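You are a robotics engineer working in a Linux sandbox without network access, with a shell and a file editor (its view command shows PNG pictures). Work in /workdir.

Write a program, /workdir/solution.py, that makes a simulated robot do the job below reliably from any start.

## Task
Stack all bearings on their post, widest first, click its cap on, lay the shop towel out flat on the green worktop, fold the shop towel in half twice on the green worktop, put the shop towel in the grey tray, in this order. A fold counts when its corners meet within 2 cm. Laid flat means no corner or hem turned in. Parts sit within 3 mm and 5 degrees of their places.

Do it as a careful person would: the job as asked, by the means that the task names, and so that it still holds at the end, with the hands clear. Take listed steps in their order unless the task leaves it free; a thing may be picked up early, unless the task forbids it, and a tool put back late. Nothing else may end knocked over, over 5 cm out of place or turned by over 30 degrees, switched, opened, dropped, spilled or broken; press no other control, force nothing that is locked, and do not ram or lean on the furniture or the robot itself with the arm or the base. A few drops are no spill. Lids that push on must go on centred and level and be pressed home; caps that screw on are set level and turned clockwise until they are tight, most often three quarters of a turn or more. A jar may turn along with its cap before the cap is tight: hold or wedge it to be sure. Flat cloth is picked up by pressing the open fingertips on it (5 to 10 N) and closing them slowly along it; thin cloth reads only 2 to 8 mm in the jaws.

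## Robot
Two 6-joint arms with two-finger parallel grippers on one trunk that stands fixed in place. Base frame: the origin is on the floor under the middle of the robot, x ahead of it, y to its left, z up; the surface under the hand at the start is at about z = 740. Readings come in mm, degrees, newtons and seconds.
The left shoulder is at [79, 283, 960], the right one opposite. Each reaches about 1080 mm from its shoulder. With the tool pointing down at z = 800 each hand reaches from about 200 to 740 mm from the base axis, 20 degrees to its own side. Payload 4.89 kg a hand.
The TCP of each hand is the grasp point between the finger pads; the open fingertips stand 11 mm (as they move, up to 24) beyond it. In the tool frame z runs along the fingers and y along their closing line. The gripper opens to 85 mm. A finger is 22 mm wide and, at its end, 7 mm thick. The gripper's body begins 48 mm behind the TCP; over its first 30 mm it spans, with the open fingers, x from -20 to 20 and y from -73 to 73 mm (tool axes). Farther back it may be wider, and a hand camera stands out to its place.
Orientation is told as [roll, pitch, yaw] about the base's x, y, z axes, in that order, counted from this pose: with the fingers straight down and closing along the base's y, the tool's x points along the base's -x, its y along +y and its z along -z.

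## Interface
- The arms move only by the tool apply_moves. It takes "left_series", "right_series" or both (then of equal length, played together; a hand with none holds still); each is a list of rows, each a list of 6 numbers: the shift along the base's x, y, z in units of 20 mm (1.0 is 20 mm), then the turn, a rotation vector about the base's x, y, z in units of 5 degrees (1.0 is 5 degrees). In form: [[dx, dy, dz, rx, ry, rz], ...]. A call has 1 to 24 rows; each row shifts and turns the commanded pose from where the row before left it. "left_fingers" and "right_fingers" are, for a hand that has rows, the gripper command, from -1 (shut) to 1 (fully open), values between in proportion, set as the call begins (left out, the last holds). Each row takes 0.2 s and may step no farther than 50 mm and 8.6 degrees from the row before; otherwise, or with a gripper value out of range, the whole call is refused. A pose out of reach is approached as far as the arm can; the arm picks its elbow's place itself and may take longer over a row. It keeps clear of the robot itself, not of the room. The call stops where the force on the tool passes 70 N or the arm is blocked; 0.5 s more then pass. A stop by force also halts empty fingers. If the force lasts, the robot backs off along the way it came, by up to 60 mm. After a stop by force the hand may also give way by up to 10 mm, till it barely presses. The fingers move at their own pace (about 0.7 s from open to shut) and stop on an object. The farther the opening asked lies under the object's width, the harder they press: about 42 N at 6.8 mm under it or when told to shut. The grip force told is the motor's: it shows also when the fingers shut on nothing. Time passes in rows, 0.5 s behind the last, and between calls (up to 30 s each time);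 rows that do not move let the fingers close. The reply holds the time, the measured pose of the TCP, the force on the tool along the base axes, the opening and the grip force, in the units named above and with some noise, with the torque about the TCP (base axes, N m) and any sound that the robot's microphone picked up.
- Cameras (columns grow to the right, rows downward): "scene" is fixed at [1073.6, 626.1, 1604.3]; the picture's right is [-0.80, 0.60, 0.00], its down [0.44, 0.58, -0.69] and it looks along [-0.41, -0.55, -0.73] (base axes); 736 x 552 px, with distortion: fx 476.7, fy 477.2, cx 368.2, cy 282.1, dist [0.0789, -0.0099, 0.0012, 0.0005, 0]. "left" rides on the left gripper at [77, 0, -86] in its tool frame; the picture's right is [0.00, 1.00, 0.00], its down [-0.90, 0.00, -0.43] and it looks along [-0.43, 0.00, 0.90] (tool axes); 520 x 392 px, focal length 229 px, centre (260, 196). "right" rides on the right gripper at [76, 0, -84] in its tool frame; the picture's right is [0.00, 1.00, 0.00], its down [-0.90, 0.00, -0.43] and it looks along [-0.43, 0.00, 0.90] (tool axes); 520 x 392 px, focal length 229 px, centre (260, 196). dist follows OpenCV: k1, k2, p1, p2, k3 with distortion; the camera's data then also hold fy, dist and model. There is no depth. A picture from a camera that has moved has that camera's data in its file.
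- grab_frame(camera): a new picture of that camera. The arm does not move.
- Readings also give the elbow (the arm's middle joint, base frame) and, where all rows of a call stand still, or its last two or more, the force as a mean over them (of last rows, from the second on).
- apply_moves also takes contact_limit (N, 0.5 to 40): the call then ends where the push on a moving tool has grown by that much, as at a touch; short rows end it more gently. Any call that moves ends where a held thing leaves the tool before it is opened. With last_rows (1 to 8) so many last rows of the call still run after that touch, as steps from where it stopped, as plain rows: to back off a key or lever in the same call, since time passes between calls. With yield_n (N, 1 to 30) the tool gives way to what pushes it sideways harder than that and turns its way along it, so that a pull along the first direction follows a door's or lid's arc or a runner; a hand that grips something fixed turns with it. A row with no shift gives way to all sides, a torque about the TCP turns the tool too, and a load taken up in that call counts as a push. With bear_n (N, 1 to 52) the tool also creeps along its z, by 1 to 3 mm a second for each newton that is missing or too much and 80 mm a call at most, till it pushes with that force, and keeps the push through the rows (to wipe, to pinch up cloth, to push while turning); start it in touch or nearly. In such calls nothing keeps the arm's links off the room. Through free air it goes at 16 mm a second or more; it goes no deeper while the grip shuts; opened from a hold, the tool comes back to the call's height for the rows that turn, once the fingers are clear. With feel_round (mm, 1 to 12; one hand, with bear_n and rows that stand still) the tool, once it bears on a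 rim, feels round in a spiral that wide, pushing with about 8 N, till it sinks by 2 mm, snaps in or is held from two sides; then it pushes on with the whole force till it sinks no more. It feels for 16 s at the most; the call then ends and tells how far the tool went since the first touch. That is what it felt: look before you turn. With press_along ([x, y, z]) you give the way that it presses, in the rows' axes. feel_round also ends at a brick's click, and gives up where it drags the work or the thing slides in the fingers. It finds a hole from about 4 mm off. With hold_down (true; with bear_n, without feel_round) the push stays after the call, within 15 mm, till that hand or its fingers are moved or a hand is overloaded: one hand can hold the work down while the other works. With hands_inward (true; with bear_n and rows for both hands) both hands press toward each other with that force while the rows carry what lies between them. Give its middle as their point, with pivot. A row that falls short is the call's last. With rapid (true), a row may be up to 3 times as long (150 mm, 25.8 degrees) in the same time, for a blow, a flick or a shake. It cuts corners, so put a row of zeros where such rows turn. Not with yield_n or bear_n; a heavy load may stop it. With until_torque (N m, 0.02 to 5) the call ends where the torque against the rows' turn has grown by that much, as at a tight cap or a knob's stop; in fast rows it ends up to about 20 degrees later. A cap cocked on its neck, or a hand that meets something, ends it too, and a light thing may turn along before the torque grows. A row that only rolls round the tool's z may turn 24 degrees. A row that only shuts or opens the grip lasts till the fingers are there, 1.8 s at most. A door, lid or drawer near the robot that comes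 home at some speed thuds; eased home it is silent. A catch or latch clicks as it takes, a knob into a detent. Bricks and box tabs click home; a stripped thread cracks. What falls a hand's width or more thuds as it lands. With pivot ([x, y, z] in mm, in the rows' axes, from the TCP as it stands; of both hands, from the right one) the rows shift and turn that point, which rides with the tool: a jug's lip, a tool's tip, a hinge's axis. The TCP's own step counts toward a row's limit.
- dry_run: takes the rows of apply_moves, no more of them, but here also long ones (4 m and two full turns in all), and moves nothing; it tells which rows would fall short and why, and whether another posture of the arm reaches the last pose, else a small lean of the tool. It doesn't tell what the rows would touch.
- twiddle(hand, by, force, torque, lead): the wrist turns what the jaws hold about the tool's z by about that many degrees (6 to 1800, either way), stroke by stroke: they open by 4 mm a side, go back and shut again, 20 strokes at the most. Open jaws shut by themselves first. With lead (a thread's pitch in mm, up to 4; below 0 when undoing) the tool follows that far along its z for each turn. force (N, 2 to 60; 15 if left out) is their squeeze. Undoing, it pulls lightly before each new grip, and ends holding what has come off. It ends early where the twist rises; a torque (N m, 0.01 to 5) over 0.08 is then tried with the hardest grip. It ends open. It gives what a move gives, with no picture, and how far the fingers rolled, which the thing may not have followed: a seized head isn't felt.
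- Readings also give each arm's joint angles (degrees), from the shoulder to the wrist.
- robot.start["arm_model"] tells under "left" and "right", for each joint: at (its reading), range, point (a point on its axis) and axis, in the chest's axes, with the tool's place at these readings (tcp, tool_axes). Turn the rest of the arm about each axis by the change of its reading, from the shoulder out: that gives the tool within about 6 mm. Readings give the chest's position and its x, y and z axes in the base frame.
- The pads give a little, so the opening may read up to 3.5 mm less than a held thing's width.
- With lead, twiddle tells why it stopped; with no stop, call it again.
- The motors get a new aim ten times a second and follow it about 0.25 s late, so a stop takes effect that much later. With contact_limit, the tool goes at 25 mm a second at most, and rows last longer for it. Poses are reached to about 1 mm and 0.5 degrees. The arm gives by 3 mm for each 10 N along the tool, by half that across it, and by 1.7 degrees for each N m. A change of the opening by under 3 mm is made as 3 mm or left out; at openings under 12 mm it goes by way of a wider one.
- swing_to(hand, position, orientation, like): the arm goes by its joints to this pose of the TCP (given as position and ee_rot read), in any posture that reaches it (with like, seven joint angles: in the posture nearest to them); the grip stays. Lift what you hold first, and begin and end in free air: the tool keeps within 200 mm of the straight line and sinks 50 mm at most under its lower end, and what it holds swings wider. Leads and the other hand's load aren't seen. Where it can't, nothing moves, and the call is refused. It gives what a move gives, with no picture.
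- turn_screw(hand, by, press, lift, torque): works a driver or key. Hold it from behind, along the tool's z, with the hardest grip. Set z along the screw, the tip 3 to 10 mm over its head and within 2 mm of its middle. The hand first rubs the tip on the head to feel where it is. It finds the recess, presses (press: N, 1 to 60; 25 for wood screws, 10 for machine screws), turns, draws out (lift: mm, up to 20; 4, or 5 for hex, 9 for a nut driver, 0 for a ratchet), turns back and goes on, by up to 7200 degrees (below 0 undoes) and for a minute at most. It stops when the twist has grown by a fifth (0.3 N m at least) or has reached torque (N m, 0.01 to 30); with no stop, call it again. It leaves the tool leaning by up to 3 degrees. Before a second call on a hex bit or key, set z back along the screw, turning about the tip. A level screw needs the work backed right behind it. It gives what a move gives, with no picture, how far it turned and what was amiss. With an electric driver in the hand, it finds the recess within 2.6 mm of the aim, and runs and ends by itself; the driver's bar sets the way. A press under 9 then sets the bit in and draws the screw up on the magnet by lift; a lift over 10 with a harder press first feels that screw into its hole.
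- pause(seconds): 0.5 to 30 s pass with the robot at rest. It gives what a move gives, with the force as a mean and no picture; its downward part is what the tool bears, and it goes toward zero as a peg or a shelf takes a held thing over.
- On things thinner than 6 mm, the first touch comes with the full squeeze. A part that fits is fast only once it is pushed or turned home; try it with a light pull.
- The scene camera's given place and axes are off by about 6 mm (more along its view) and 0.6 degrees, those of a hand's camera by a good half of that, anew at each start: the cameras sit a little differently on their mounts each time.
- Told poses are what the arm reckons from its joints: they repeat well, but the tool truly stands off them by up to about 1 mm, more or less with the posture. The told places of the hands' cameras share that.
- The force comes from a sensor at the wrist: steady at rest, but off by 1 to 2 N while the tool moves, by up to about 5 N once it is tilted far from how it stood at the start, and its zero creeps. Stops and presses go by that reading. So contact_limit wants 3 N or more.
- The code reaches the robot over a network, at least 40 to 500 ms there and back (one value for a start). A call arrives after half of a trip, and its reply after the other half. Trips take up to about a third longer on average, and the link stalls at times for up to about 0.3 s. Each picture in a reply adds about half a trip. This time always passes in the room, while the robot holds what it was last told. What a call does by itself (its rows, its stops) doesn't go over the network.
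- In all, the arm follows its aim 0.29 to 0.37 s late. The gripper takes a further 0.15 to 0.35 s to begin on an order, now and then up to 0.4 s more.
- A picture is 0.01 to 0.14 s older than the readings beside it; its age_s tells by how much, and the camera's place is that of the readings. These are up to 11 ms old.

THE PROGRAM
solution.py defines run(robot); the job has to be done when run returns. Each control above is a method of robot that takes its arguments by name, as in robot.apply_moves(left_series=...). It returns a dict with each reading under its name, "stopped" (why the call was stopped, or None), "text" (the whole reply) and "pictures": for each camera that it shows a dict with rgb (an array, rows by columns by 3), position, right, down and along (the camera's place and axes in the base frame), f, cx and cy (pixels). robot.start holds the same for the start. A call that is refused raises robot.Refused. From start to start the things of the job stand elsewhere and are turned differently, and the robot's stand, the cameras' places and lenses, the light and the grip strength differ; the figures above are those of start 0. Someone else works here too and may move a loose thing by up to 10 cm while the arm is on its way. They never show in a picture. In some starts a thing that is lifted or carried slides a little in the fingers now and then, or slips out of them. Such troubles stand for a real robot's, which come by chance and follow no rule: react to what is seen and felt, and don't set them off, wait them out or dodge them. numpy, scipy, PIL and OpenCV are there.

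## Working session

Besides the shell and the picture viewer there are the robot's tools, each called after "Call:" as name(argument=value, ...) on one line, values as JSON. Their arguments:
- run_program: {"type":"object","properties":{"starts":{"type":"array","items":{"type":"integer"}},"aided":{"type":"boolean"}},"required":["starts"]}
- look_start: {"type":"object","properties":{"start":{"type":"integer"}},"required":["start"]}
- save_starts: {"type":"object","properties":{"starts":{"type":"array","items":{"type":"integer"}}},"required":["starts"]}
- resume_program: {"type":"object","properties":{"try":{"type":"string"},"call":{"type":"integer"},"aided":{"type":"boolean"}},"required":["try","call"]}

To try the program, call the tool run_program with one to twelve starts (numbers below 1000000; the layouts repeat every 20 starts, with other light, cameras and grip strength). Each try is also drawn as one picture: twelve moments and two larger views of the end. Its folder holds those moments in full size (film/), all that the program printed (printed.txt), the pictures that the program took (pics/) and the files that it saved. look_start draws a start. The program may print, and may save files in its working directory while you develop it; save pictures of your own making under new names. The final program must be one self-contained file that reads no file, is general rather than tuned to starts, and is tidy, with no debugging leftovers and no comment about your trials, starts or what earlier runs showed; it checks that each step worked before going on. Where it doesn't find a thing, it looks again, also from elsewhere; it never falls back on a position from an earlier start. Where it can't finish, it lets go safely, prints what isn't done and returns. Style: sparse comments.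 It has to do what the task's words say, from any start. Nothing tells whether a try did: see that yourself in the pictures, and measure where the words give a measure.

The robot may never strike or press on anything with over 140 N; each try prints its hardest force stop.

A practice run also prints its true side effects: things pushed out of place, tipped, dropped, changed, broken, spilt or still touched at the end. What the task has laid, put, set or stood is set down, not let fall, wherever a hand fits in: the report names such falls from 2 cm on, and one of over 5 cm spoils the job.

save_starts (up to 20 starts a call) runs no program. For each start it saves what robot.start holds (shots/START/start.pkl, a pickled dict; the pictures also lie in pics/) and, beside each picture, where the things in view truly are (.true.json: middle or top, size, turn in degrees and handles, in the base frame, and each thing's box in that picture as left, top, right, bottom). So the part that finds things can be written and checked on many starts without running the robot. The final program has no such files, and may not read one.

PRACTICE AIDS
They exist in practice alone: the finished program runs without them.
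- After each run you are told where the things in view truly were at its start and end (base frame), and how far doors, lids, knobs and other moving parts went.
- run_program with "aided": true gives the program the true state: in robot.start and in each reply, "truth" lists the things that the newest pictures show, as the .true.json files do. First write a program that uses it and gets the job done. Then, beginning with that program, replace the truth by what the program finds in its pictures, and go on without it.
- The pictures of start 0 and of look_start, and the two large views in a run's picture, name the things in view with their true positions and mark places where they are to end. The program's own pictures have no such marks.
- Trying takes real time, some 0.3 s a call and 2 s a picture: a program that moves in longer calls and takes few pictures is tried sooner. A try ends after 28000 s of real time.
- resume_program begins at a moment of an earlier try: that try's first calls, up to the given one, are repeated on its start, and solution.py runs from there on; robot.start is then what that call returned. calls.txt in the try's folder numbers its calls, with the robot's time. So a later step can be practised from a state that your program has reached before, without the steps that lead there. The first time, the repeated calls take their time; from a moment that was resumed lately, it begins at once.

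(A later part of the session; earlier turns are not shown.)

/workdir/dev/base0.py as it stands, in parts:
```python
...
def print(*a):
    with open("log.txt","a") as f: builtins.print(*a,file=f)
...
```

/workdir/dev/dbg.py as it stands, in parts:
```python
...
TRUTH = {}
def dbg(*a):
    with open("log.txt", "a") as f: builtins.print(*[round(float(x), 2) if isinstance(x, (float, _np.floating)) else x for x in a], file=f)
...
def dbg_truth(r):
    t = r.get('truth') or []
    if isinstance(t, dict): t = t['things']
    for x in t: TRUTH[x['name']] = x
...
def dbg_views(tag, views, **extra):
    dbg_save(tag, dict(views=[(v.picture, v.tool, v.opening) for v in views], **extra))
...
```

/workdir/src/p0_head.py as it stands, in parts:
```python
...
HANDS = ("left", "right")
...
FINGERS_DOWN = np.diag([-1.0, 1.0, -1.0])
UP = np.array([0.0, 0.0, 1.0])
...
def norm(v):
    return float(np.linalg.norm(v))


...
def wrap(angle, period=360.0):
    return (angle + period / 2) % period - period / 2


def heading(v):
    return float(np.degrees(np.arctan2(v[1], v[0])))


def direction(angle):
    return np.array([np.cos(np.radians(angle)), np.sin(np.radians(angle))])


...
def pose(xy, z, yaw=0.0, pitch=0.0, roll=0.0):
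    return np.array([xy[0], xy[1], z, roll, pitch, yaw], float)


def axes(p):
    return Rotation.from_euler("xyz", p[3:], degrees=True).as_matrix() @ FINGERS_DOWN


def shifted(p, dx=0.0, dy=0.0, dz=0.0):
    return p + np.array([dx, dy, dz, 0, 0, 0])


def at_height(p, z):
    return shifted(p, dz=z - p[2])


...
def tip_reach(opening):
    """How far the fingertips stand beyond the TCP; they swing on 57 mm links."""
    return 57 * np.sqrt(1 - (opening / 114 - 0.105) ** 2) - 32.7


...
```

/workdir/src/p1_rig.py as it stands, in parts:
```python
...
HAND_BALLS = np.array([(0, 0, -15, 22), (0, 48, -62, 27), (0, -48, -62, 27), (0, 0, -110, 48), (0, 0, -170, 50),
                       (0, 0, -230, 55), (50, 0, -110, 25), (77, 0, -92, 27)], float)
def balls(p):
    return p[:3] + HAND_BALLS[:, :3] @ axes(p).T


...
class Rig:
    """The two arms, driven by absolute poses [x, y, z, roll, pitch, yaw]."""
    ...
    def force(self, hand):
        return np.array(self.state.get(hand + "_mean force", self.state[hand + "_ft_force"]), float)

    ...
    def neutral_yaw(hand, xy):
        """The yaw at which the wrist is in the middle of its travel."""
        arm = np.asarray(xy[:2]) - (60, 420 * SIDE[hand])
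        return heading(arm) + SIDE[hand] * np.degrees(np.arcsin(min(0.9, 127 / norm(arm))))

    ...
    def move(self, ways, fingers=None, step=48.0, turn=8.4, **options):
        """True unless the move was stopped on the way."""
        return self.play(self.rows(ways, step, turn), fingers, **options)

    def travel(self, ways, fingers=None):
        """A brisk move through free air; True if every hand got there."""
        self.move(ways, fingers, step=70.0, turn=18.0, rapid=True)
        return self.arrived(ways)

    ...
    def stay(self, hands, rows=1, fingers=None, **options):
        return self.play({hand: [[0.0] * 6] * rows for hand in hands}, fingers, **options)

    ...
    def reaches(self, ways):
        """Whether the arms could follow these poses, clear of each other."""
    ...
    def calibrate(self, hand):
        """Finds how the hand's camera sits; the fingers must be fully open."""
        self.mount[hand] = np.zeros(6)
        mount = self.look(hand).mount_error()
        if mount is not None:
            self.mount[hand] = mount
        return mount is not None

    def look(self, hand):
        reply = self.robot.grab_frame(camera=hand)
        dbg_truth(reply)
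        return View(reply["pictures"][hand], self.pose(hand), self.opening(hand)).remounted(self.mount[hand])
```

```bash
cd /workdir; for f in dev/dbg.py dev/exp_common.py dev/m12.py dev/m13.py dev/bx.sh dev/build.sh dev/fake.py dev/load.py dev/mont.py dev/t_pk.py; do echo "### $f"; cat $f; done; ls runs | tail -30; ls shots/0 shots/0/pics
```

```text
### dev/dbg.py
import builtins, pickle, time
import numpy as _np
_np.set_printoptions(precision=1, suppress=True, linewidth=220)
TRUTH = {}
def dbg(*a):
    with open("log.txt", "a") as f: builtins.print(*[round(float(x), 2) if isinstance(x, (float, _np.floating)) else x for x in a], file=f)
def dbg_if(c, *a):
    if c: dbg(*a)
def dbg_truth(r):
    t = r.get('truth') or []
    if isinstance(t, dict): t = t['things']
    for x in t: TRUTH[x['name']] = x
def dbg_towel(tag=''):
    t = TRUTH.get('shop towel')
    if t: dbg('   TRUE', tag, [[int(v) for v in c] for c in t['own_corners']], t['lies_open'], t['top_z'])
def dbg_move(rig, rows, fingers, options):
    s = rig.state
    dbg('      mv', s['clock'], len(next(iter(rows.values()))), {k[0]: round(float(v)) for k, v in (fingers or {}).items()} or '', {k: v for k, v in options.items() if k != 'rapid'} or '',
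        *[f"|{h[0]} {rig.pose(h)} F{rig.force(h)} o{s[h+'_opening']}/{s[h+'_finger_force']:.0f}" for h in rows], (s['stopped'] or '')[:110], *[f'{k}={v}' for k, v in s.items() if 'sound' in k or 'heard' in k])
_COUNT = {}
def dbg_save(tag, obj):
    _COUNT[tag] = _COUNT.get(tag, -1) + 1
    with open(f'{tag}_{_COUNT[tag]:02d}.pkl', 'wb') as f: pickle.dump((obj, dict(TRUTH)), f)
def dbg_views(tag, views, **extra):
    dbg_save(tag, dict(views=[(v.picture, v.tool, v.opening) for v in views], **extra))
def dbg_image(tag, rgb):
    import cv2
    _COUNT['i' + tag] = _COUNT.get('i' + tag, -1) + 1
    cv2.imwrite(f"{tag}_{_COUNT['i'+tag]:02d}.jpg", _np.clip(rgb, 0, 255).astype('uint8')[..., ::-1])
def draw_cloth(c, marks=(), truth=None):
    import cv2
    v = _np.clip(c.plan.rgb, 0, 255).astype('uint8').copy()
    P = lambda p: tuple(int(round(x)) for x in c.plan.cell(p[:2])[::-1])
    if c.found:
        cv2.polylines(v, [_np.array([P(p) for p in c.edge])], True, (255, 255, 255), 1)
        for k in c.corners:
            cv2.putText(v, f'{k.quality:.2f}/{k.kind}', P(k.tip + (-6, -30)), 0, 0.7, (255, 255, 0) if k.quality > 0.45 else (0, 0, 0), 2)
        cv2.putText(v, f'{c.cover:.2f} {c.box.sides[0]:.0f}x{c.box.sides[1]:.0f}', (5, v.shape[0] - 10), 0, 0.8, (255, 255, 0), 2)
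    t = truth or TRUTH.get('shop towel')
    if t:
        for i, p in enumerate(t['own_corners']): cv2.circle(v, P(p), 7, (0, 255, 255) if i % 2 else (255, 0, 255), 2)
    for p in marks: cv2.circle(v, P(p), 6, (0, 0, 255), -1)
    return v
def dbg_cloth(c, marks=()):
    dbg_image('cloth', draw_cloth(c, marks))
def dbg_peek(rig, tag):
    if 'truth' in rig.robot.start:
        dbg_truth(rig.robot.grab_frame(camera='scene')); dbg_towel(tag)
def dbg_corners(rig, tag):
    if 'truth' in rig.robot.start:
        for cam in ('right', 'left', 'scene'):
            r = rig.robot.grab_frame(camera=cam); dbg_truth(r)
            t = r.get('truth') or []
            if any(x['name'] == 'shop towel' for x in (t['things'] if isinstance(t, dict) else t)): break
        dbg_towel(tag)
        return _np.array(TRUTH['shop towel']['own_corners'])[:, :2]
def dbg_gaps(tag):
    t = TRUTH.get('shop towel')
    if t:
        C = _np.array(t["own_corners"])
        dbg('GAPS', tag, _np.sort([_np.linalg.norm(C[i] - C[j]) for i in range(4) for j in range(i)]).round(), t['lies_open'])
### dev/exp_common.py
TOP=740.0
HOVER=130.0
PARK={"left":pose((430,470),1050),"right":pose((430,-520),1050)}
RELEASE=14;TILT=30;LANDING=16;FLAP=25;PATH=((0,.1,.3,.4,.55,1),(0,.09,.26,.28,.22,0))
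def setup(robot,overview=True):
    dbg(time.time()); dbg_truth(robot.start)
    rig=Rig(robot)
    views=[]
    for k,(l,r) in enumerate((((500,330),(500,-130)),((720,170),(720,-330)),((480,60),(500,-560)))):
        rig.travel({'left':pose(l,1100,0,8),'right':pose(r,1100,0,8)},dict.fromkeys(HANDS,85))
        if k==0: [rig.calibrate(h) for h in HANDS]
        views+=[rig.look(h) for h in HANDS]
    dbg_views('overview',views,mount=rig.mount)
    post=np.array(TRUTH['bearing post']['centre']); W=post[:2]+(274,-350)
    tr=TRUTH['grey tray']; tc=np.array(tr.get('top',tr.get('centre')))[:2]; ty=wrap(tr['yaw'],90)
    ymax=tc[1]+130*(abs(np.cos(np.radians(ty)))+abs(np.sin(np.radians(ty))))
    def clear(p,w):
        cam=p[:3]+axes(p)@[77,0,-86]
        for s in (1,-1):
            f=p[:2]+s*(w/2+4)*axes(p)[:2,1]
            if (np.abs(f-W-(-189,390))<(164,109)).all() or max(abs((f-tc)@direction(ty)),abs((f-tc)@direction(ty+90)))<136: return False
        return norm(cam[:2]-post[:2])>70
    bench=Item(front=W[0]-394,spot=np.array([max(W[0]-394+28,425)+197,max((ymax+W[1]+285)/2,W[1]+285-222)]),clear=clear,tc=tc,ty=ty)
    return rig,bench,TowelJob(rig,bench)
### dev/m12.py
def xtray(job, cloth, k=0):
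    rig, bench = job.rig, job.bench
    tc, ty = bench.tc, bench.ty
    c = cloth.frame[k]
    tip = c.tip + c.inward * ((cloth.edge - c.tip) @ c.inward).min()
    h = job.hold(tip, c.inward, 32, 70, 5.5); L = 255; way = ty - 135; reach = 110
    d = direction(way); turn = wrap(way - heading(-h.inward))
    def seq(P):
        p = P['right']; yaw = p[5] + turn
        return {'right': [shifted(p, *(L * 0.5 * h.inward), dz=L + 50), pose(tc - 190 * d, job.touch + L + 50, yaw), pose(tc - 190 * d, job.touch + L, yaw), pose(tc - 110 * d, job.touch + L - 50, yaw), pose(tc + reach * d, job.touch + 20, yaw)]}
    P = job.arrange({'right': h}, {'right': turn}, seq)
    dbg_corners(rig, 'stack'); dbg('   tip', tip, c.tip)
    if P and job.hover(P, {'right': h.width}) and job.pinch({'right': h}, P):
        dbg_corners(rig, 'pinched'); dbg('   tips', tips(rig.pose('right')), rig.opening('right'))
        w = seq(P)['right']
        job.glide({'right': w[0]}, 10); dbg_corners(rig, 'carry'); dbg('   tips', tips(rig.pose('right')), rig.opening('right')); dbg_image('hang', rig.robot.grab_frame(camera='scene')['pictures']['scene']['rgb'])
        job.glide({'right': w[1]}, 12); job.glide({'right': w[2]}, 4)
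        rig.follow({'right': [*np.linspace(w[2], w[3], 4), *(w[3] + eased(14)[:, None] * (w[4] - w[3]))]}); dbg_corners(rig, 'in tray')
        job.let_go(['right'], 30)
        rig.travel({'right': pose(tc + (30, 0), 1000, 0, 15)}, {'right': 85}); v = rig.look('right'); dbg_views('tray', [v], mount=rig.mount); dbg_towel('tray'); dbg_gaps('tray')
        dbg_image('cloth', Plan([v], tc - 200, tc + 200, 750).rgb)
    else: dbg('no transfer')
def run(robot):
    global TILT, LANDING, PATH
    rig, bench, job = setup(robot)
    key = int(robot.start['left_position'][0]) % 3
    TILT, LANDING = ((30, 16), (35, 12), (20, 20))[key]
    dbg('VARIANT', TILT, LANDING)
    cloth = job.flatten(5)
    dbg('FLAT', job.is_flat(cloth))
    if not job.is_open(cloth): return
    if not job.fold(cloth, 1): dbg('no fold 1'); return
    cloth = job.survey(); dbg_gaps('fold1')
    job.slide(cloth, bench.spot + (0, 50), 90 - heading(cloth.box.axes[0]), 2)
    cloth = job.survey(); dbg_gaps('turned')
    if not job.fold(cloth, 2): dbg('no fold 2'); return
    cloth = job.survey(); dbg_gaps('fold2')
    xtray(job, cloth)
    dbg(time.time())
### dev/m13.py
MODE='deep'
def shove(job, centre, goal, angle, layers, hand='right', span=70, along=0.0):
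    rig = job.rig; low = TOP + tip_reach(span) + layers * LAYER - 1.5
    mid = rig.neutral_yaw(hand, (centre + goal) / 2) - angle / 2
    yaw = mid + wrap(along - mid, 90)
    at = lambda t, z: pose(centre + t * (goal - centre), z, yaw + t * angle)
    rig.travel({'left': PARK['left'], hand: at(0, low + HOVER)}, {hand: span})
    rig.move({hand: [at(0, low + dz) for dz in (40, 10, 0)]}, step=24)
    rig.follow({hand: [at(t, low) for t in eased(20)]})
    rig.move({hand: [at(1, low + 20), at(1, low + HOVER)]})
def look_tray(job):
    rig, tc = job.rig, job.bench.tc
    rig.travel({'right': pose(tc + (30, 0), 1000, 0, 15)}, {'right': 85}); v = rig.look('right'); dbg_views('tray', [v], mount=rig.mount); dbg_towel('tray'); dbg_gaps('tray')
    dbg_image('cloth', Plan([v], tc - 200, tc + 200, 750).rgb)
def peek(job, tag):
    dbg_corners(job.rig, tag); dbg_gaps(tag); dbg('   tips', tips(job.rig.pose('right')), job.rig.opening('right'))
    dbg_image('hang', job.rig.robot.grab_frame(camera='scene')['pictures']['scene']['rgb'])
def run(robot):
    dbg_truth(robot.start)
    rig = Rig(robot)
    rig.calibrate('right')
    tc, ty, W = np.array([588., -474]), 1.0, np.array([747., -110])
    bench = Item(front=W[0] - 394, spot=np.array([622., -60]), clear=lambda p, w: True, tc=tc, ty=ty)
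    job = TowelJob(rig, bench)
    cloth = job.survey(); dbg_gaps('stack')
    d = direction(ty - 90)
    if MODE in ('spine', 'deep', 'ridge'):
        shove(job, cloth.box.centre, tc - 262 * d, wrap(heading(d) - heading(cloth.box.axes[0])), 4, along=heading(cloth.box.axes[0]))
        cloth = job.survey(); dbg_gaps('staged')
        a, b = cloth.frame[0], cloth.frame[3]
        edge = (a.tip + b.tip) / 2; inward = -d
        h = {'spine': job.hold(edge, inward, 20, 50, 4), 'deep': job.hold(edge, inward, 36, 80, 5), 'ridge': job.hold(edge, inward, 60, 70, 0.6)}[MODE]
        P = job.arrange({'right': h}); p = P['right']
        job.hover(P, {'right': h.width}); job.pinch({'right': h}, P); peek(job, 'pinched')
        job.glide({'right': shifted(p, dz=75)}, 5); peek(job, 'lifted')
        end = tc + d * (112 - (30 if MODE == 'ridge' else 0))
        job.glide({'right': pose(tc - 40 * d, job.touch + 75, p[5])}, 10); peek(job, 'half')
        job.glide({'right': pose(end, job.touch + 16, p[5])}, 12); peek(job, 'in')
        job.let_go(['right'], 36)
    look_tray(job)
### dev/bx.sh
#!/bin/bash
cd /workdir; cat dev/exp_common.py $1 > /tmp/main.py; dev/build.sh /tmp/main.py
### dev/build.sh
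#!/bin/bash
# usage: build.sh main.py  (debug build)
cd /workdir; cat dev/dbg.py src/p[0-8]*.py ${1:-src/p9_main.py} > solution.py; python3 -c "import ast;ast.parse(open('solution.py').read())"; date
### dev/fake.py
import pickle,sys,os,numpy as np,itertools
from scipy.spatial.transform import Rotation as Ro
os.makedirs('/tmp/fake',exist_ok=True); os.chdir('/tmp/fake'); open('log.txt','w')
class Fake:
    class Refused(Exception): pass
    def __init__(s,start,files):
        s.start=pickle.load(open(f'/workdir/shots/{start}/start.pkl','rb')); s.s={k:v for k,v in s.start.items() if k!='pictures'}
        s.sv=[pickle.load(open(f,'rb')) for f in files]; s.k=0; s.n=0; s.start['truth']=list(s.sv[0][1].values())
    def check(s,kw):
        n={len(kw[h+'_series']) for h in('left','right') if h+'_series' in kw}; assert len(n)==1 and 1<=n.pop()<=24,kw
    def dry_run(s,**kw): s.check(kw); return {'text':'ok'}
    def apply_moves(s,**kw):
        s.check(kw); s.s=dict(s.s); s.s['stopped']=None; s.s['text']=''
        for h in('left','right'):
            if h+'_fingers' in kw: assert h+'_series' in kw; s.s[h+'_opening']=max(2,(kw[h+'_fingers']+1)*42.5)
            for r in kw.get(h+'_series',[]):
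                r=np.array(r); m=3 if kw.get('rapid') else 1
                assert np.linalg.norm(r[:3])*20<=50*m and np.linalg.norm(r[3:])*5<=8.6*m,r
                s.s[h+'_position']=list(np.array(s.s[h+'_position'])+r[:3]*20)
                s.s[h+'_ee_rot']=list((Ro.from_rotvec(r[3:]*5,degrees=True)*Ro.from_euler('xyz',s.s[h+'_ee_rot'],degrees=True)).as_euler('xyz',degrees=True))
                p=s.s[h+'_position']; sg=1 if h=='left' else -1; a=np.array(p[:2])-(60,420*sg)
                s.s[h+'_joint angles']=[-sg*(np.degrees(np.arctan2(a[1],a[0]))+sg*np.degrees(np.arcsin(min(.9,127/np.linalg.norm(a)))))]+[0]*6
        s.s['clock']+=1; return s.s
    def grab_frame(s,camera):
        p=s.s['right_position']
        if camera=='right' and abs(p[2]-1090)<1: s.k=min(s.k+1,len(s.sv)); i=0
        else: i=1
        d,T=s.sv[max(s.k-1,0)]
        return {'pictures':{camera:d['views'][i][0]},'truth':list(T.values())}
if __name__=='__main__':
    g={}; exec(open('/workdir/solution.py').read(),g)
    g['run'](Fake(int(sys.argv[1]),['/workdir/'+f for f in sys.argv[2:]]))
### dev/load.py
import glob,sys,os,re
sys.path.insert(0,'/workdir/dev')
from mont import mont
exec(open('/workdir/dev/dbg.py').read())
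def dbg(*a): print(*[round(float(x), 2) if isinstance(x, (float, _np.floating)) else x for x in a])
exec(''.join(open(f).read() for f in sorted(glob.glob('/workdir/src/p*.py'))))
### dev/mont.py
import sys,cv2,numpy as np,os
def mont(ims,cols,out,scale=1,labels=None):
    ims=[cv2.resize(i,None,fx=scale,fy=scale,interpolation=cv2.INTER_CUBIC if scale>1 else cv2.INTER_AREA) for i in ims]
    h=max(i.shape[0] for i in ims); w=max(i.shape[1] for i in ims)
    rows=(len(ims)+cols-1)//cols
    M=np.zeros((rows*h,cols*w,3),np.uint8)
    for k,i in enumerate(ims):
        if i.ndim==2: i=cv2.cvtColor(i,cv2.COLOR_GRAY2BGR)
        i=i.copy()
        if labels: cv2.putText(i,labels[k],(4,16),0,0.5,(0,255,255),1,cv2.LINE_AA)
        M[k//cols*h:k//cols*h+i.shape[0],k%cols*w:k%cols*w+i.shape[1]]=i
    cv2.imwrite(out,M)
if __name__=='__main__':
    cols=int(sys.argv[1]); sc=float(sys.argv[2]); fs=sys.argv[3:]
    mont([cv2.imread(f) for f in fs],cols,'/workdir/pics/m.png',sc,[os.path.basename(f)[:-4] for f in fs])
### dev/t_pk.py
import sys,pickle,cv2,numpy as np
sys.path.insert(0,'/workdir/dev')
from mont import mont
ims=[];lab=[]
for f in sys.argv[3:]:
    d,T=pickle.load(open(f,'rb'))
    for k,(p,tool,o) in enumerate(d['views']):
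        ims.append(np.ascontiguousarray(p['rgb'][...,::-1])); lab.append(f.split('/')[-1][:-4]+f' {k}')
mont(ims,int(sys.argv[1]),'/workdir/pics/m.png',float(sys.argv[2]),lab)
005_start16
005_start18
005_start2
005_start5
005_start9
006_start16
007_start0
007_start13
007_start16
007_start2
007_start5
007_start9
008_start9
009_start0
010_start3
011_start0
011_start12
011_start16
011_start18
011_start3
011_start9
012_start9
013_start0
013_start12
013_start16
013_start18
013_start3
013_start9
014_start16
015_start16
shots/0:
pics
start.pkl

shots/0/pics:
000_left.json
000_left.png
000_left.true.json
000_right.json
000_right.png
000_right.true.json
000_scene.json
000_scene.png
000_scene.true.json
```

```bash
cd /workdir; ls runs/013_start0 runs/011_start3 | head -80; python3 dev/t_pk.py 3 1.0 runs/013_start0/overview_00.pkl; python3 - <<'E'
import json
t=json.load(open('shots/0/pics/000_left.true.json'))
for x in (t['things'] if isinstance(t,dict) else t): print(x)
E
```

```text
runs/011_start3:
calls.txt
cloth_00.jpg
cloth_01.jpg
cloth_02.jpg
cloth_03.jpg
cloth_04.jpg
cloth_05.jpg
film
film.png
log.txt
overview_00.pkl
pics
printed.txt
solution.py
survey_00.pkl
survey_01.pkl
survey_02.pkl
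survey_03.pkl
survey_04.pkl
survey_05.pkl

runs/013_start0:
calls.txt
cloth_00.jpg
cloth_01.jpg
cloth_02.jpg
cloth_03.jpg
cloth_04.jpg
cloth_05.jpg
cloth_06.jpg
cloth_07.jpg
film
film.png
hang_00.jpg
hover_00.pkl
hover_01.pkl
log.txt
mid_00.pkl
mid_01.pkl
mid_02.pkl
mid_03.pkl
mid_04.pkl
mid_05.pkl
overview_00.pkl
pics
printed.txt
solution.py
survey_00.pkl
survey_01.pkl
survey_02.pkl
survey_03.pkl
survey_04.pkl
survey_05.pkl
survey_06.pkl
tray_00.pkl
{'name': 'white-sealed bearing', 'centre': [726.0, 240.0, 755.0], 'size': [55.0, 55.0, 13.0], 'yaw': -90.0, 'tilt': 0, 'foot_top_z': [749.0, 762.0], 'box': [193, 237, 222, 263]}
{'name': 'black-sealed bearing', 'centre': [644.0, 118.0, 756.0], 'size': [52.0, 52.0, 15.0], 'yaw': -90.0, 'tilt': 0, 'foot_top_z': [749.0, 764.0], 'box': [120, 200, 153, 229]}
{'name': 'blue-sealed bearing', 'centre': [611.0, 220.0, 756.0], 'size': [47.0, 47.0, 14.0], 'yaw': -28.0, 'tilt': 0, 'foot_top_z': [749.0, 763.0], 'box': [175, 185, 204, 212]}
{'name': 'red-sealed bearing', 'centre': [723.0, 87.0, 755.0], 'size': [40.0, 40.0, 12.0], 'yaw': 39.0, 'tilt': 0, 'foot_top_z': [749.0, 761.0], 'box': [119, 239, 142, 259]}
{'name': 'green-sealed bearing', 'centre': [612.0, 293.0, 752.0], 'size': [35.0, 35.0, 11.0], 'yaw': -130.0, 'tilt': 22, 'foot_top_z': [737.0, 766.0], 'box': [221, 188, 242, 208]}
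{'name': 'orange-sealed bearing', 'centre': [736.0, 170.0, 754.0], 'size': [32.0, 32.0, 10.0], 'yaw': -90.0, 'tilt': 0, 'foot_top_z': [749.0, 759.0]}
{'name': 'brown-sealed bearing', 'centre': [676.0, 180.0, 753.0], 'size': [26.0, 26.0, 8.0], 'yaw': -90.0, 'tilt': 0, 'foot_top_z': [749.0, 757.0], 'box': [166, 222, 181, 235]}
{'name': 'keeper cap', 'centre': [478.0, 225.0, 758.0], 'size': [24.0, 24.0, 18.0], 'yaw': 77.0, 'tilt': 0, 'foot_top_z': [749.0, 767.0], 'box': [171, 111, 191, 129]}
{'name': 'shop towel', 'centre': [712.0, -206.0, 761.0], 'corners': [[814.0, -269.0, 744.0], [806.0, -76.0, 744.0], [622.0, -153.0, 779.0], [653.0, -308.0, 752.0]], 'top_z': 815.0, 'own_corners': [[684.0, -205.0, 741.0], [627.0, -290.0, 759.0], [769.0, -255.0, 741.0], [806.0, -76.0, 744.0]], 'lies_open': 0.25, 'box': [0, 213, 68, 285]}
{'name': 'green worktop', 'top': [797.0, -210.0, 740.0], 'size': [1230.0, 788.0], 'yaw': -90.0}
{'name': 'grey tray', 'top': [603.0, -550.0, 744.0], 'size': [260.0, 260.0], 'yaw': -84.0}
{'name': 'bearing post', 'centre': [523.0, 140.0, 804.0], 'size': [80.0, 80.0, 110.0], 'yaw': -90.0, 'tilt': 0, 'foot_top_z': [749.0, 859.0], 'box': [87, 123, 160, 174]}
{'name': 'bearing board', 'centre': [608.0, 180.0, 744.0], 'size': [210.0, 320.0, 9.0], 'yaw': -90.0, 'tilt': 0, 'foot_top_z': [740.0, 749.0], 'box': [81, 98, 232, 264]}
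```

View /workdir/pics/m.png

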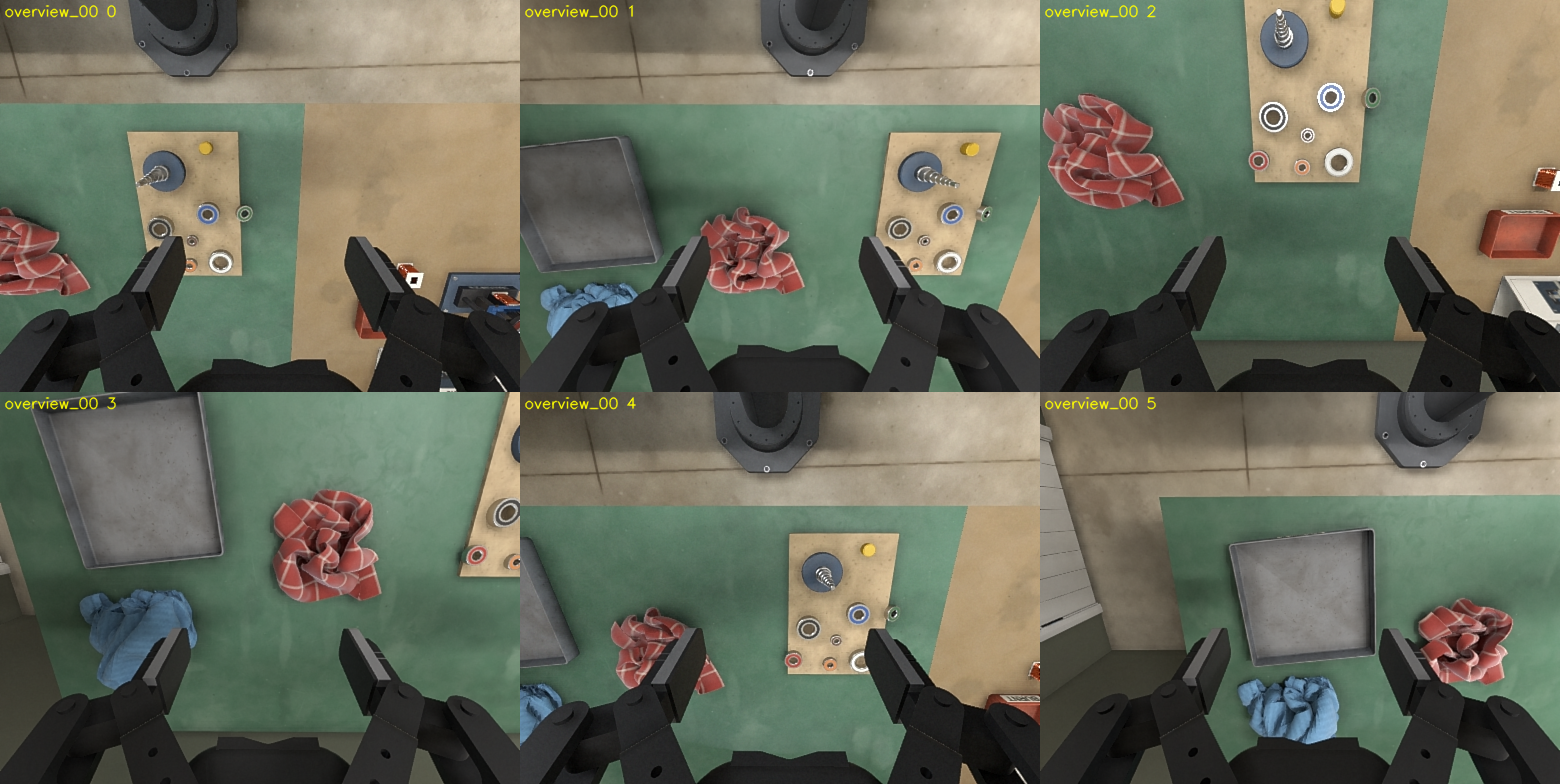

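```bash
cd /workdir
python3 - <<'E'
import json,glob,numpy as np
for s in range(20):
    T={}
    for f in glob.glob(f'shots/{s}/pics/*.true.json'):
        t=json.load(open(f))
        for x in (t['things'] if isinstance(t,dict) else t): T[x['name']]=x
    b=np.array(T['bearing board']['centre'][:2])
    out=[]
    for n,x in T.items():
        if 'sealed' in n or 'cap' in n:
            c=np.array(x['centre']); out.append(f"{n[:3]}({c[0]-b[0]:.0f},{c[1]-b[1]:.0f},{c[2]:.0f}{'' if not x['tilt'] else ' t%d'%x['tilt']})")
    print(s,b,' '.join(out))
E
```

```text
0 [608. 180.] whi(118,60,755) bla(36,-62,756) blu(3,40,756) red(115,-93,755) gre(4,113,752 t22) ora(128,-10,754) bro(68,0,753) kee(-130,45,758)Traceback (most recent call last):
  File "<stdin>", line 7, in <module>
KeyError: 'bearing board'
```

```bash
cd /workdir; python3 - <<'E'
import json,glob,numpy as np
for s in range(20):
    T={}
    for f in glob.glob(f'shots/{s}/pics/*.true.json'):
        t=json.load(open(f))
        for x in (t['things'] if isinstance(t,dict) else t): T[x['name']]=x
    b=np.array(T['green worktop']['top'][:2])+(-189,390)
    out=[]
    for n,x in T.items():
        if 'sealed' in n or 'cap' in n:
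            c=np.array(x['centre']); out.append(f"{n[:3]}({c[0]-b[0]:.0f},{c[1]-b[1]:.0f},{c[2]:.0f}{'' if not x['tilt'] else ' t%d y%d'%(x['tilt'],x['yaw'])})")
    print(s,b,' '.join(out))
E
```

```text
0 [608. 180.] whi(118,60,755) bla(36,-62,756) blu(3,40,756) red(115,-93,755) gre(4,113,752 t22 y-130) ora(128,-10,754) bro(68,0,753) kee(-130,45,758)
1 [558. 130.] whi(137,102,755) bla(46,-102,756) blu(-32,115,753 t16 y-24) red(1,-8,755) gre(-58,41,754) ora(140,-41,754) bro(123,-91,753) kee(-172,16,749)
2 [508. 230.] whi(158,33,755) bla(53,-91,756) blu(39,85,756) red(84,-3,755) gre(-66,114,751 t21 y29) ora(3,1,754) bro(-159,-33,753) kee(-39,-119,749)
3 [558.  80.] whi(-136,59,755) bla(28,-79,756) blu(35,81,756) red(140,-83,755) gre(-48,90,754) ora(128,-10,754) bro(26,11,753) kee(173,96,749)
4 [558. 230.] whi(149,67,755) bla(54,-87,756) blu(34,62,756) red(122,-72,755) gre(-36,100,754) ora(128,-10,754) bro(41,-1,753) kee(-84,39,758)
5 [458. 230.] whi(171,63,753 t14 y16) bla(49,-109,755 t19 y37) blu(34,62,756) red(122,-72,755) gre(-96,91,754) ora(128,-10,754) bro(-4,-19,753) kee(-180,-5,752 t90 y87)
6 [458. 130.] whi(153,60,755) bla(4,-52,756) blu(34,62,756) red(112,-100,755) gre(-77,86,754) ora(128,-10,754) bro(80,-31,753) kee(-148,83,758)
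7 [558. 280.] whi(145,79,755) bla(25,-95,756) blu(10,62,756) red(122,-99,755) gre(-62,108,754 t31 y117) ora(141,-22,754) bro(68,0,753)
8 [558. 180.] whi(111,91,755) bla(36,-62,756) blu(-25,104,756) red(141,-69,755) gre(-25,37,754) ora(128,-10,754) bro(57,7,753) kee(-106,124,752 t90 y9)
9 [458. 180.] whi(118,60,755) bla(4,-76,756) blu(37,112,754 t18 y-112) red(105,-103,755) gre(-167,6,752 t24 y-65) ora(128,-10,754) bro(29,9,753) kee(164,115,753 t28 y85)
10 [558. 180.] whi(139,58,755) bla(39,-99,756) blu(26,114,754 t17 y54) red(122,-72,755) gre(-55,38,754) ora(12,27,754) bro(67,13,753) kee(-206,44,749 t180 y-150)Traceback (most recent call last):
  File "<stdin>", line 7, in <module>
KeyError: 'green worktop'
```

```bash
cd /workdir; cat > dev/m20.py <<'E'
NAMES=['white','black','blue','red','green','orange','brown']
def euler(R): return Rotation.from_matrix(R @ FINGERS_DOWN).as_euler('xyz', degrees=True)
def from_cam(cam, yaw, pitch):
    p = pose(cam, cam[2], yaw, pitch); return shifted(p, *(-axes(p) @ (77, 0, -86)))
def snap(rig, tag, hands=('left',), **kw):
    dbg_views(tag, [rig.look(h) for h in hands], mount=rig.mount, **kw)
def grasp(foot, normal, od, yaw, pitch):
    tilt = Rotation.from_rotvec(np.cross(UP, normal) / max(np.sinc(np.arccos(min(1, normal[2])) / np.pi), 1e-6)).as_matrix()
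    R0 = axes(pose((0, 0), 0, yaw, pitch))
    off = -R0 @ (-11 if pitch > 5 else 0, 0, tip_reach(od)) + (*(2.0 * (pitch > 5) * direction(yaw)), 1.8)
    e = euler(tilt @ R0); e[2] = yaw + wrap(e[2] - yaw)
    return np.r_[foot + tilt @ off, e]
def run(robot):
    dbg(time.time()); dbg_truth(robot.start)
    rig = Rig(robot)
    views = []
    for k, (l, r) in enumerate((((500, 330), (500, -130)), ((720, 170), (720, -330)), ((480, 60), (500, -560)))):
        rig.travel({'left': pose(l, 1100, 0, 8), 'right': pose(r, 1100, 0, 8)}, dict.fromkeys(HANDS, 85))
        if k == 0: [rig.calibrate(h) for h in HANDS]
        views += [rig.look(h) for h in HANDS]
    dbg_views('overview', views, mount=rig.mount)
    post = np.array(TRUTH['bearing post']['centre'])[:2]; B = post + (85, 40)
    views = []
    for dx, dy in ((-70, 0), (60, 0), (190, 0)):
        rig.travel({'left': from_cam((*(B + (dx, dy)), 1025), 0, 22)}); views.append(rig.look('left'))
    dbg_views('board', views, mount=rig.mount)
    # side camera
    side = from_cam((*(post + (0, -150)), 880), 90, 0)
    side = from_cam((post[0], post[1] - 170, 880), 90, -38)
    dbg('side', side, rig.reaches({'right': [shifted(side, dz=150), side]}))
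    seat = 757.0
    for i, name in enumerate(NAMES):
        t = TRUTH[name + '-sealed bearing']; c = np.array(t['centre']) + (0, 0, 0); od, h = t['size'][0], t['size'][2]
        n = UP.copy(); yaws = list(range(-180, 181, 15))
        if t['tilt'] > 4:
            rel = (c[:2] - B) / (160, 105); k = np.argmax(abs(rel)); out = np.zeros(2); out[k] = np.sign(rel[k])
            n = np.r_[np.sin(np.radians(t['tilt'])) * out, np.cos(np.radians(t['tilt']))]
            yaws = [heading(out) + a for a in (-360, -180, 0, 180, 360)]
        else: c[2] = (749 if c[2] - h / 2 > 745 else 740) + h / 2
        foot = c - n * h / 2
        others = [(np.array(TRUTH[m + '-sealed bearing']['centre'])[:2], TRUTH[m + '-sealed bearing']['size'][0] / 2) for m in NAMES[i + 1:]] + [(np.array(TRUTH['keeper cap']['centre'])[:2], 14), (post, 40)]
        w = od + 13; best = []
        for yaw in yaws:
            if abs(yaw - rig.neutral_yaw('left', c)) > 150: continue
            p = grasp(foot, n, od, yaw, 33)
            pads = np.array([p[:3] + axes(p) @ (x, s * (w / 2 + y), tip_reach(w) - z) for s in (1, -1) for x in (-11, 0, 11) for y in (0, 8) for z in (0, 15)])
            gap = min(np.linalg.norm(pads[:, :2] - o, axis=1).min() - r for o, r in others)
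            hb = balls(p); pg = (np.linalg.norm(hb[:, :2] - post, axis=1) - HAND_BALLS[:, 3] - 20)[hb[:, 2] - HAND_BALLS[:, 3] < 865].min()
            best.append((min(gap, 8) + min(pg, 15) - 0.02 * abs(yaw) - 0.05 * abs(p[4] - 30), gap, pg, p))
        for _, gap, pg, p in sorted(best, key=lambda b: -b[0]):
            if rig.reaches({'left': [at_height(p, 910), p]}): break
        dbg(name, c, t['tilt'], 'pose', p, gap, pg)
        rig.travel({'left': at_height(p, 910)}, {'left': 85}); snap(rig, 'high', name=name)
        rig.move({'left': shifted(p, dz=45)}, {'left': w}); snap(rig, 'hover', name=name)
        rig.move({'left': [shifted(p, dz=12), p]}, step=20); snap(rig, 'down', name=name)
        rig.stay(['left'], 2, {'left': od - 7})
        held = axes(p).T @ (foot - p[:3])
        rig.move({'left': [shifted(p, dz=10), at_height(p, 915)]})
        q = pose(post, 0, 0, 33); q = shifted(q, *(-axes(q) @ held))
        rig.travel({'left': shifted(q, 75, 0, 885)}); snap(rig, 'held', name=name)
        rig.travel({'left': shifted(q, 0, 0, 870)}); snap(rig, 'over', name=name)
        rig.move({'left': shifted(q, dz=seat + h + 8)}, step=25)
        if i in (0, 3): snap(rig, 'mid', name=name)
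        ok = rig.move({'left': shifted(q, dz=seat - 6)}, step=2.5, contact_limit=6)
        z = rig.pose('left')[2] - q[2]; dbg('   seat expected', seat, 'got', z, ok, rig.force('left'), rig.state['text'][-200:])
        rig.stay(['left'], 1, {'left': od + 12})
        rig.move({'left': shifted(q, dz=885)}); snap(rig, 'after', name=name)
        dbg('   true', TRUTH[name + '-sealed bearing'], TRUTH['bearing post']['centre'])
        if i == 0: seat = z
        seat += h
    t = TRUTH['keeper cap']; c = np.array(t['centre']); dbg('cap', t)
    views = []
    for d, yaw, pitch in (((0, 0), 0, 25), ((-75, 0), 0, 0), ((0, 70), -90, 0)):
        p = from_cam((*(c[:2] + d), c[2] + 175), yaw, pitch)
        rig.travel({'left': [at_height(rig.pose('left'), 910), at_height(p, 910)]}, {'left': 85})
        if norm(c[:2] - post) > 105: rig.move({'left': p})
        views.append(rig.look('left'))
    dbg_views('cap', views, mount=rig.mount)
    if t['tilt'] < 4:
        yaw = wrap(heading(c[:2] - post), 180)
        p = grasp(c - (0, 0, 5), UP, 24, yaw, 0)
        rig.travel({'left': [at_height(rig.pose('left'), 910), at_height(p, 910)]}, {'left': 40})
        rig.move({'left': [shifted(p, dz=12), p]}, step=30); rig.stay(['left'], 2, {'left': 0})
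        foot = p[2] - (c[2] - 9)
        rig.move({'left': at_height(p, 915)})
        q = pose(post, foot, 0)
        rig.travel({'left': shifted(q, dz=872)}); snap(rig, 'capover')
        ok = rig.move({'left': shifted(q, dz=830)}, step=2.5, contact_limit=4); dbg('   cap touch', rig.pose('left')[2] - foot, rig.state['text'])
        for f in (10, 20, 35):
            rig.stay(['left'], 8, bear_n=f); dbg('   cap', f, rig.pose('left')[2] - foot, rig.state['text'][-300:])
        rig.stay(['left'], 1, {'left': 40}); rig.move({'left': shifted(q, dz=890)}); snap(rig, 'capon')
    rig.travel({'left': [at_height(rig.pose('left'), 950), from_cam((post[0] + 150, post[1], 950), 0, 60)]}, {'left': 85}); snap(rig, 'side')
    dbg(time.time())
E
bash dev/bx.sh dev/m20.py
```

```text
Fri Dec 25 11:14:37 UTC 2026
```

Call:
run_program(starts=[0,9], aided=true)

```text
start 0: the program ran to its end; ended at 225 s after 167 calls; force stops 0; side effects: none; picture: runs/016_start0/film.png
truly, at the start (base frame, mm): white-sealed bearing middle [726.0, 240.0, 755.0], turned -90.0 degrees; black-sealed bearing middle [644.0, 118.0, 756.0], turned -90.0 degrees; blue-sealed bearing middle [611.0, 220.0, 756.0], turned -28.0 degrees; red-sealed bearing middle [723.0, 87.0, 755.0], turned 39.0 degrees; green-sealed bearing middle [612.0, 293.0, 752.0], turned -130.0 degrees; orange-sealed bearing middle [736.0, 170.0, 754.0], turned -90.0 degrees; brown-sealed bearing middle [676.0, 180.0, 753.0], turned -90.0 degrees; keeper cap middle [478.0, 225.0, 758.0], turned 77.0 degrees; shop towel middle [712.0, -206.0, 761.0], its own corners [[684.0, -205.0, 741.0], [627.0, -290.0, 759.0], [769.0, -255.0, 741.0], [806.0, -76.0, 744.0]], 25% lying open; green worktop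 top [797.0, -210.0, 740.0], turned -90.0 degrees; grey tray top [603.0, -550.0, 744.0], turned -84.0 degrees; bearing post middle [523.0, 140.0, 804.0], turned -90.0 degrees; bearing board middle [608.0, 180.0, 744.0], turned -90.0 degrees
truly, at the end (base frame, mm): white-sealed bearing middle [523.0, 140.0, 769.0], turned -90.0 degrees; black-sealed bearing middle [523.0, 140.0, 783.0], turned -90.0 degrees; blue-sealed bearing middle [524.0, 139.0, 798.0], turned -28.0 degrees; green-sealed bearing middle [523.0, 140.0, 821.0], turned -39.0 degrees; orange-sealed bearing middle [524.0, 140.0, 833.0], turned -89.0 degrees; brown-sealed bearing middle [524.0, 140.0, 842.0], turned -90.0 degrees; keeper cap middle [524.0, 140.0, 856.0], turned 137.0 degrees; shop towel middle [712.0, -206.0, 761.0], its own corners [[684.0, -205.0, 741.0], [627.0, -290.0, 759.0], [769.0, -255.0, 741.0], [806.0, -76.0, 744.0]], 25% lying open; green worktop top [797.0, -210.0, 740.0], turned -90.0 degrees; grey tray top [603.0, -550.0, 744.0], turned -84.0 degrees; bearing board middle [608.0, 180.0, 744.0], turned -90.0 degrees; bearing post middle [524.0, 140.0, 804.0], turned -90.0 degrees; grey tray middle [603.0, -550.0, 757.0], turned -84.0 degrees

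start 9: the program ran to its end; ended at 154 s after 157 calls; force stops 0; side effects: none; picture: runs/016_start9/film.png
truly, at the start (base frame, mm): white-sealed bearing middle [576.0, 240.0, 755.0], turned -90.0 degrees; black-sealed bearing middle [462.0, 104.0, 756.0], turned 154.0 degrees; blue-sealed bearing middle [495.0, 292.0, 754.0], turned -112.0 degrees; red-sealed bearing middle [563.0, 77.0, 755.0], turned 36.0 degrees; green-sealed bearing middle [291.0, 186.0, 752.0], turned -65.0 degrees; orange-sealed bearing middle [586.0, 170.0, 754.0], turned -90.0 degrees; brown-sealed bearing middle [487.0, 189.0, 753.0], turned 47.0 degrees; keeper cap middle [622.0, 295.0, 753.0], turned 85.0 degrees; shop towel middle [564.0, -126.0, 759.0], its own corners [[536.0, -137.0, 741.0], [503.0, -233.0, 741.0], [659.0, -168.0, 757.0], [611.0, 42.0, 741.0]], 29% lying open; green worktop top [647.0, -210.0, 740.0], turned -90.0 degrees; grey tray top [474.0, -513.0, 744.0], turned -90.0 degrees; bearing board middle [458.0, 180.0, 744.0], turned -90.0 degrees; bearing post middle [373.0, 140.0, 804.0], turned -90.0 degrees; new copper coil middle [608.0, 660.0, 759.0], turned -90.0 degrees
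truly, at the end (base frame, mm): white-sealed bearing middle [577.0, 241.0, 755.0], turned -90.0 degrees; black-sealed bearing middle [373.0, 140.0, 783.0], turned 154.0 degrees; blue-sealed bearing middle [373.0, 140.0, 798.0], turned -20.0 degrees; red-sealed bearing middle [373.0, 140.0, 811.0], turned 36.0 degrees; green-sealed bearing middle [373.0, 140.0, 822.0], turned -63.0 degrees; orange-sealed bearing middle [373.0, 140.0, 833.0], turned -90.0 degrees; brown-sealed bearing middle [373.0, 140.0, 842.0], turned 45.0 degrees; shop towel middle [564.0, -126.0, 759.0], its own corners [[536.0, -137.0, 741.0], [503.0, -233.0, 741.0], [659.0, -168.0, 757.0], [611.0, 42.0, 741.0]], 29% lying open; green worktop top [647.0, -210.0, 740.0], turned -90.0 degrees; grey tray top [474.0, -513.0, 744.0], turned -90.0 degrees; bearing board middle [458.0, 180.0, 744.0], turned -90.0 degrees; bearing post middle [373.0, 140.0, 804.0], turned -90.0 degrees; grey tray middle [474.0, -513.0, 757.0], turned -90.0 degrees; blue t-shirt middle [745.0, -572.0, 784.0], its own corners (two of the hem, then the upper outer ends) [[651.0, -580.0, 743.0], [755.0, -554.0, 742.0], [664.0, -698.0, 752.0], [676.0, -513.0, 741.0]], the middle of its top edge [854.0, -604.0, 744.0], 12% lying open
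```

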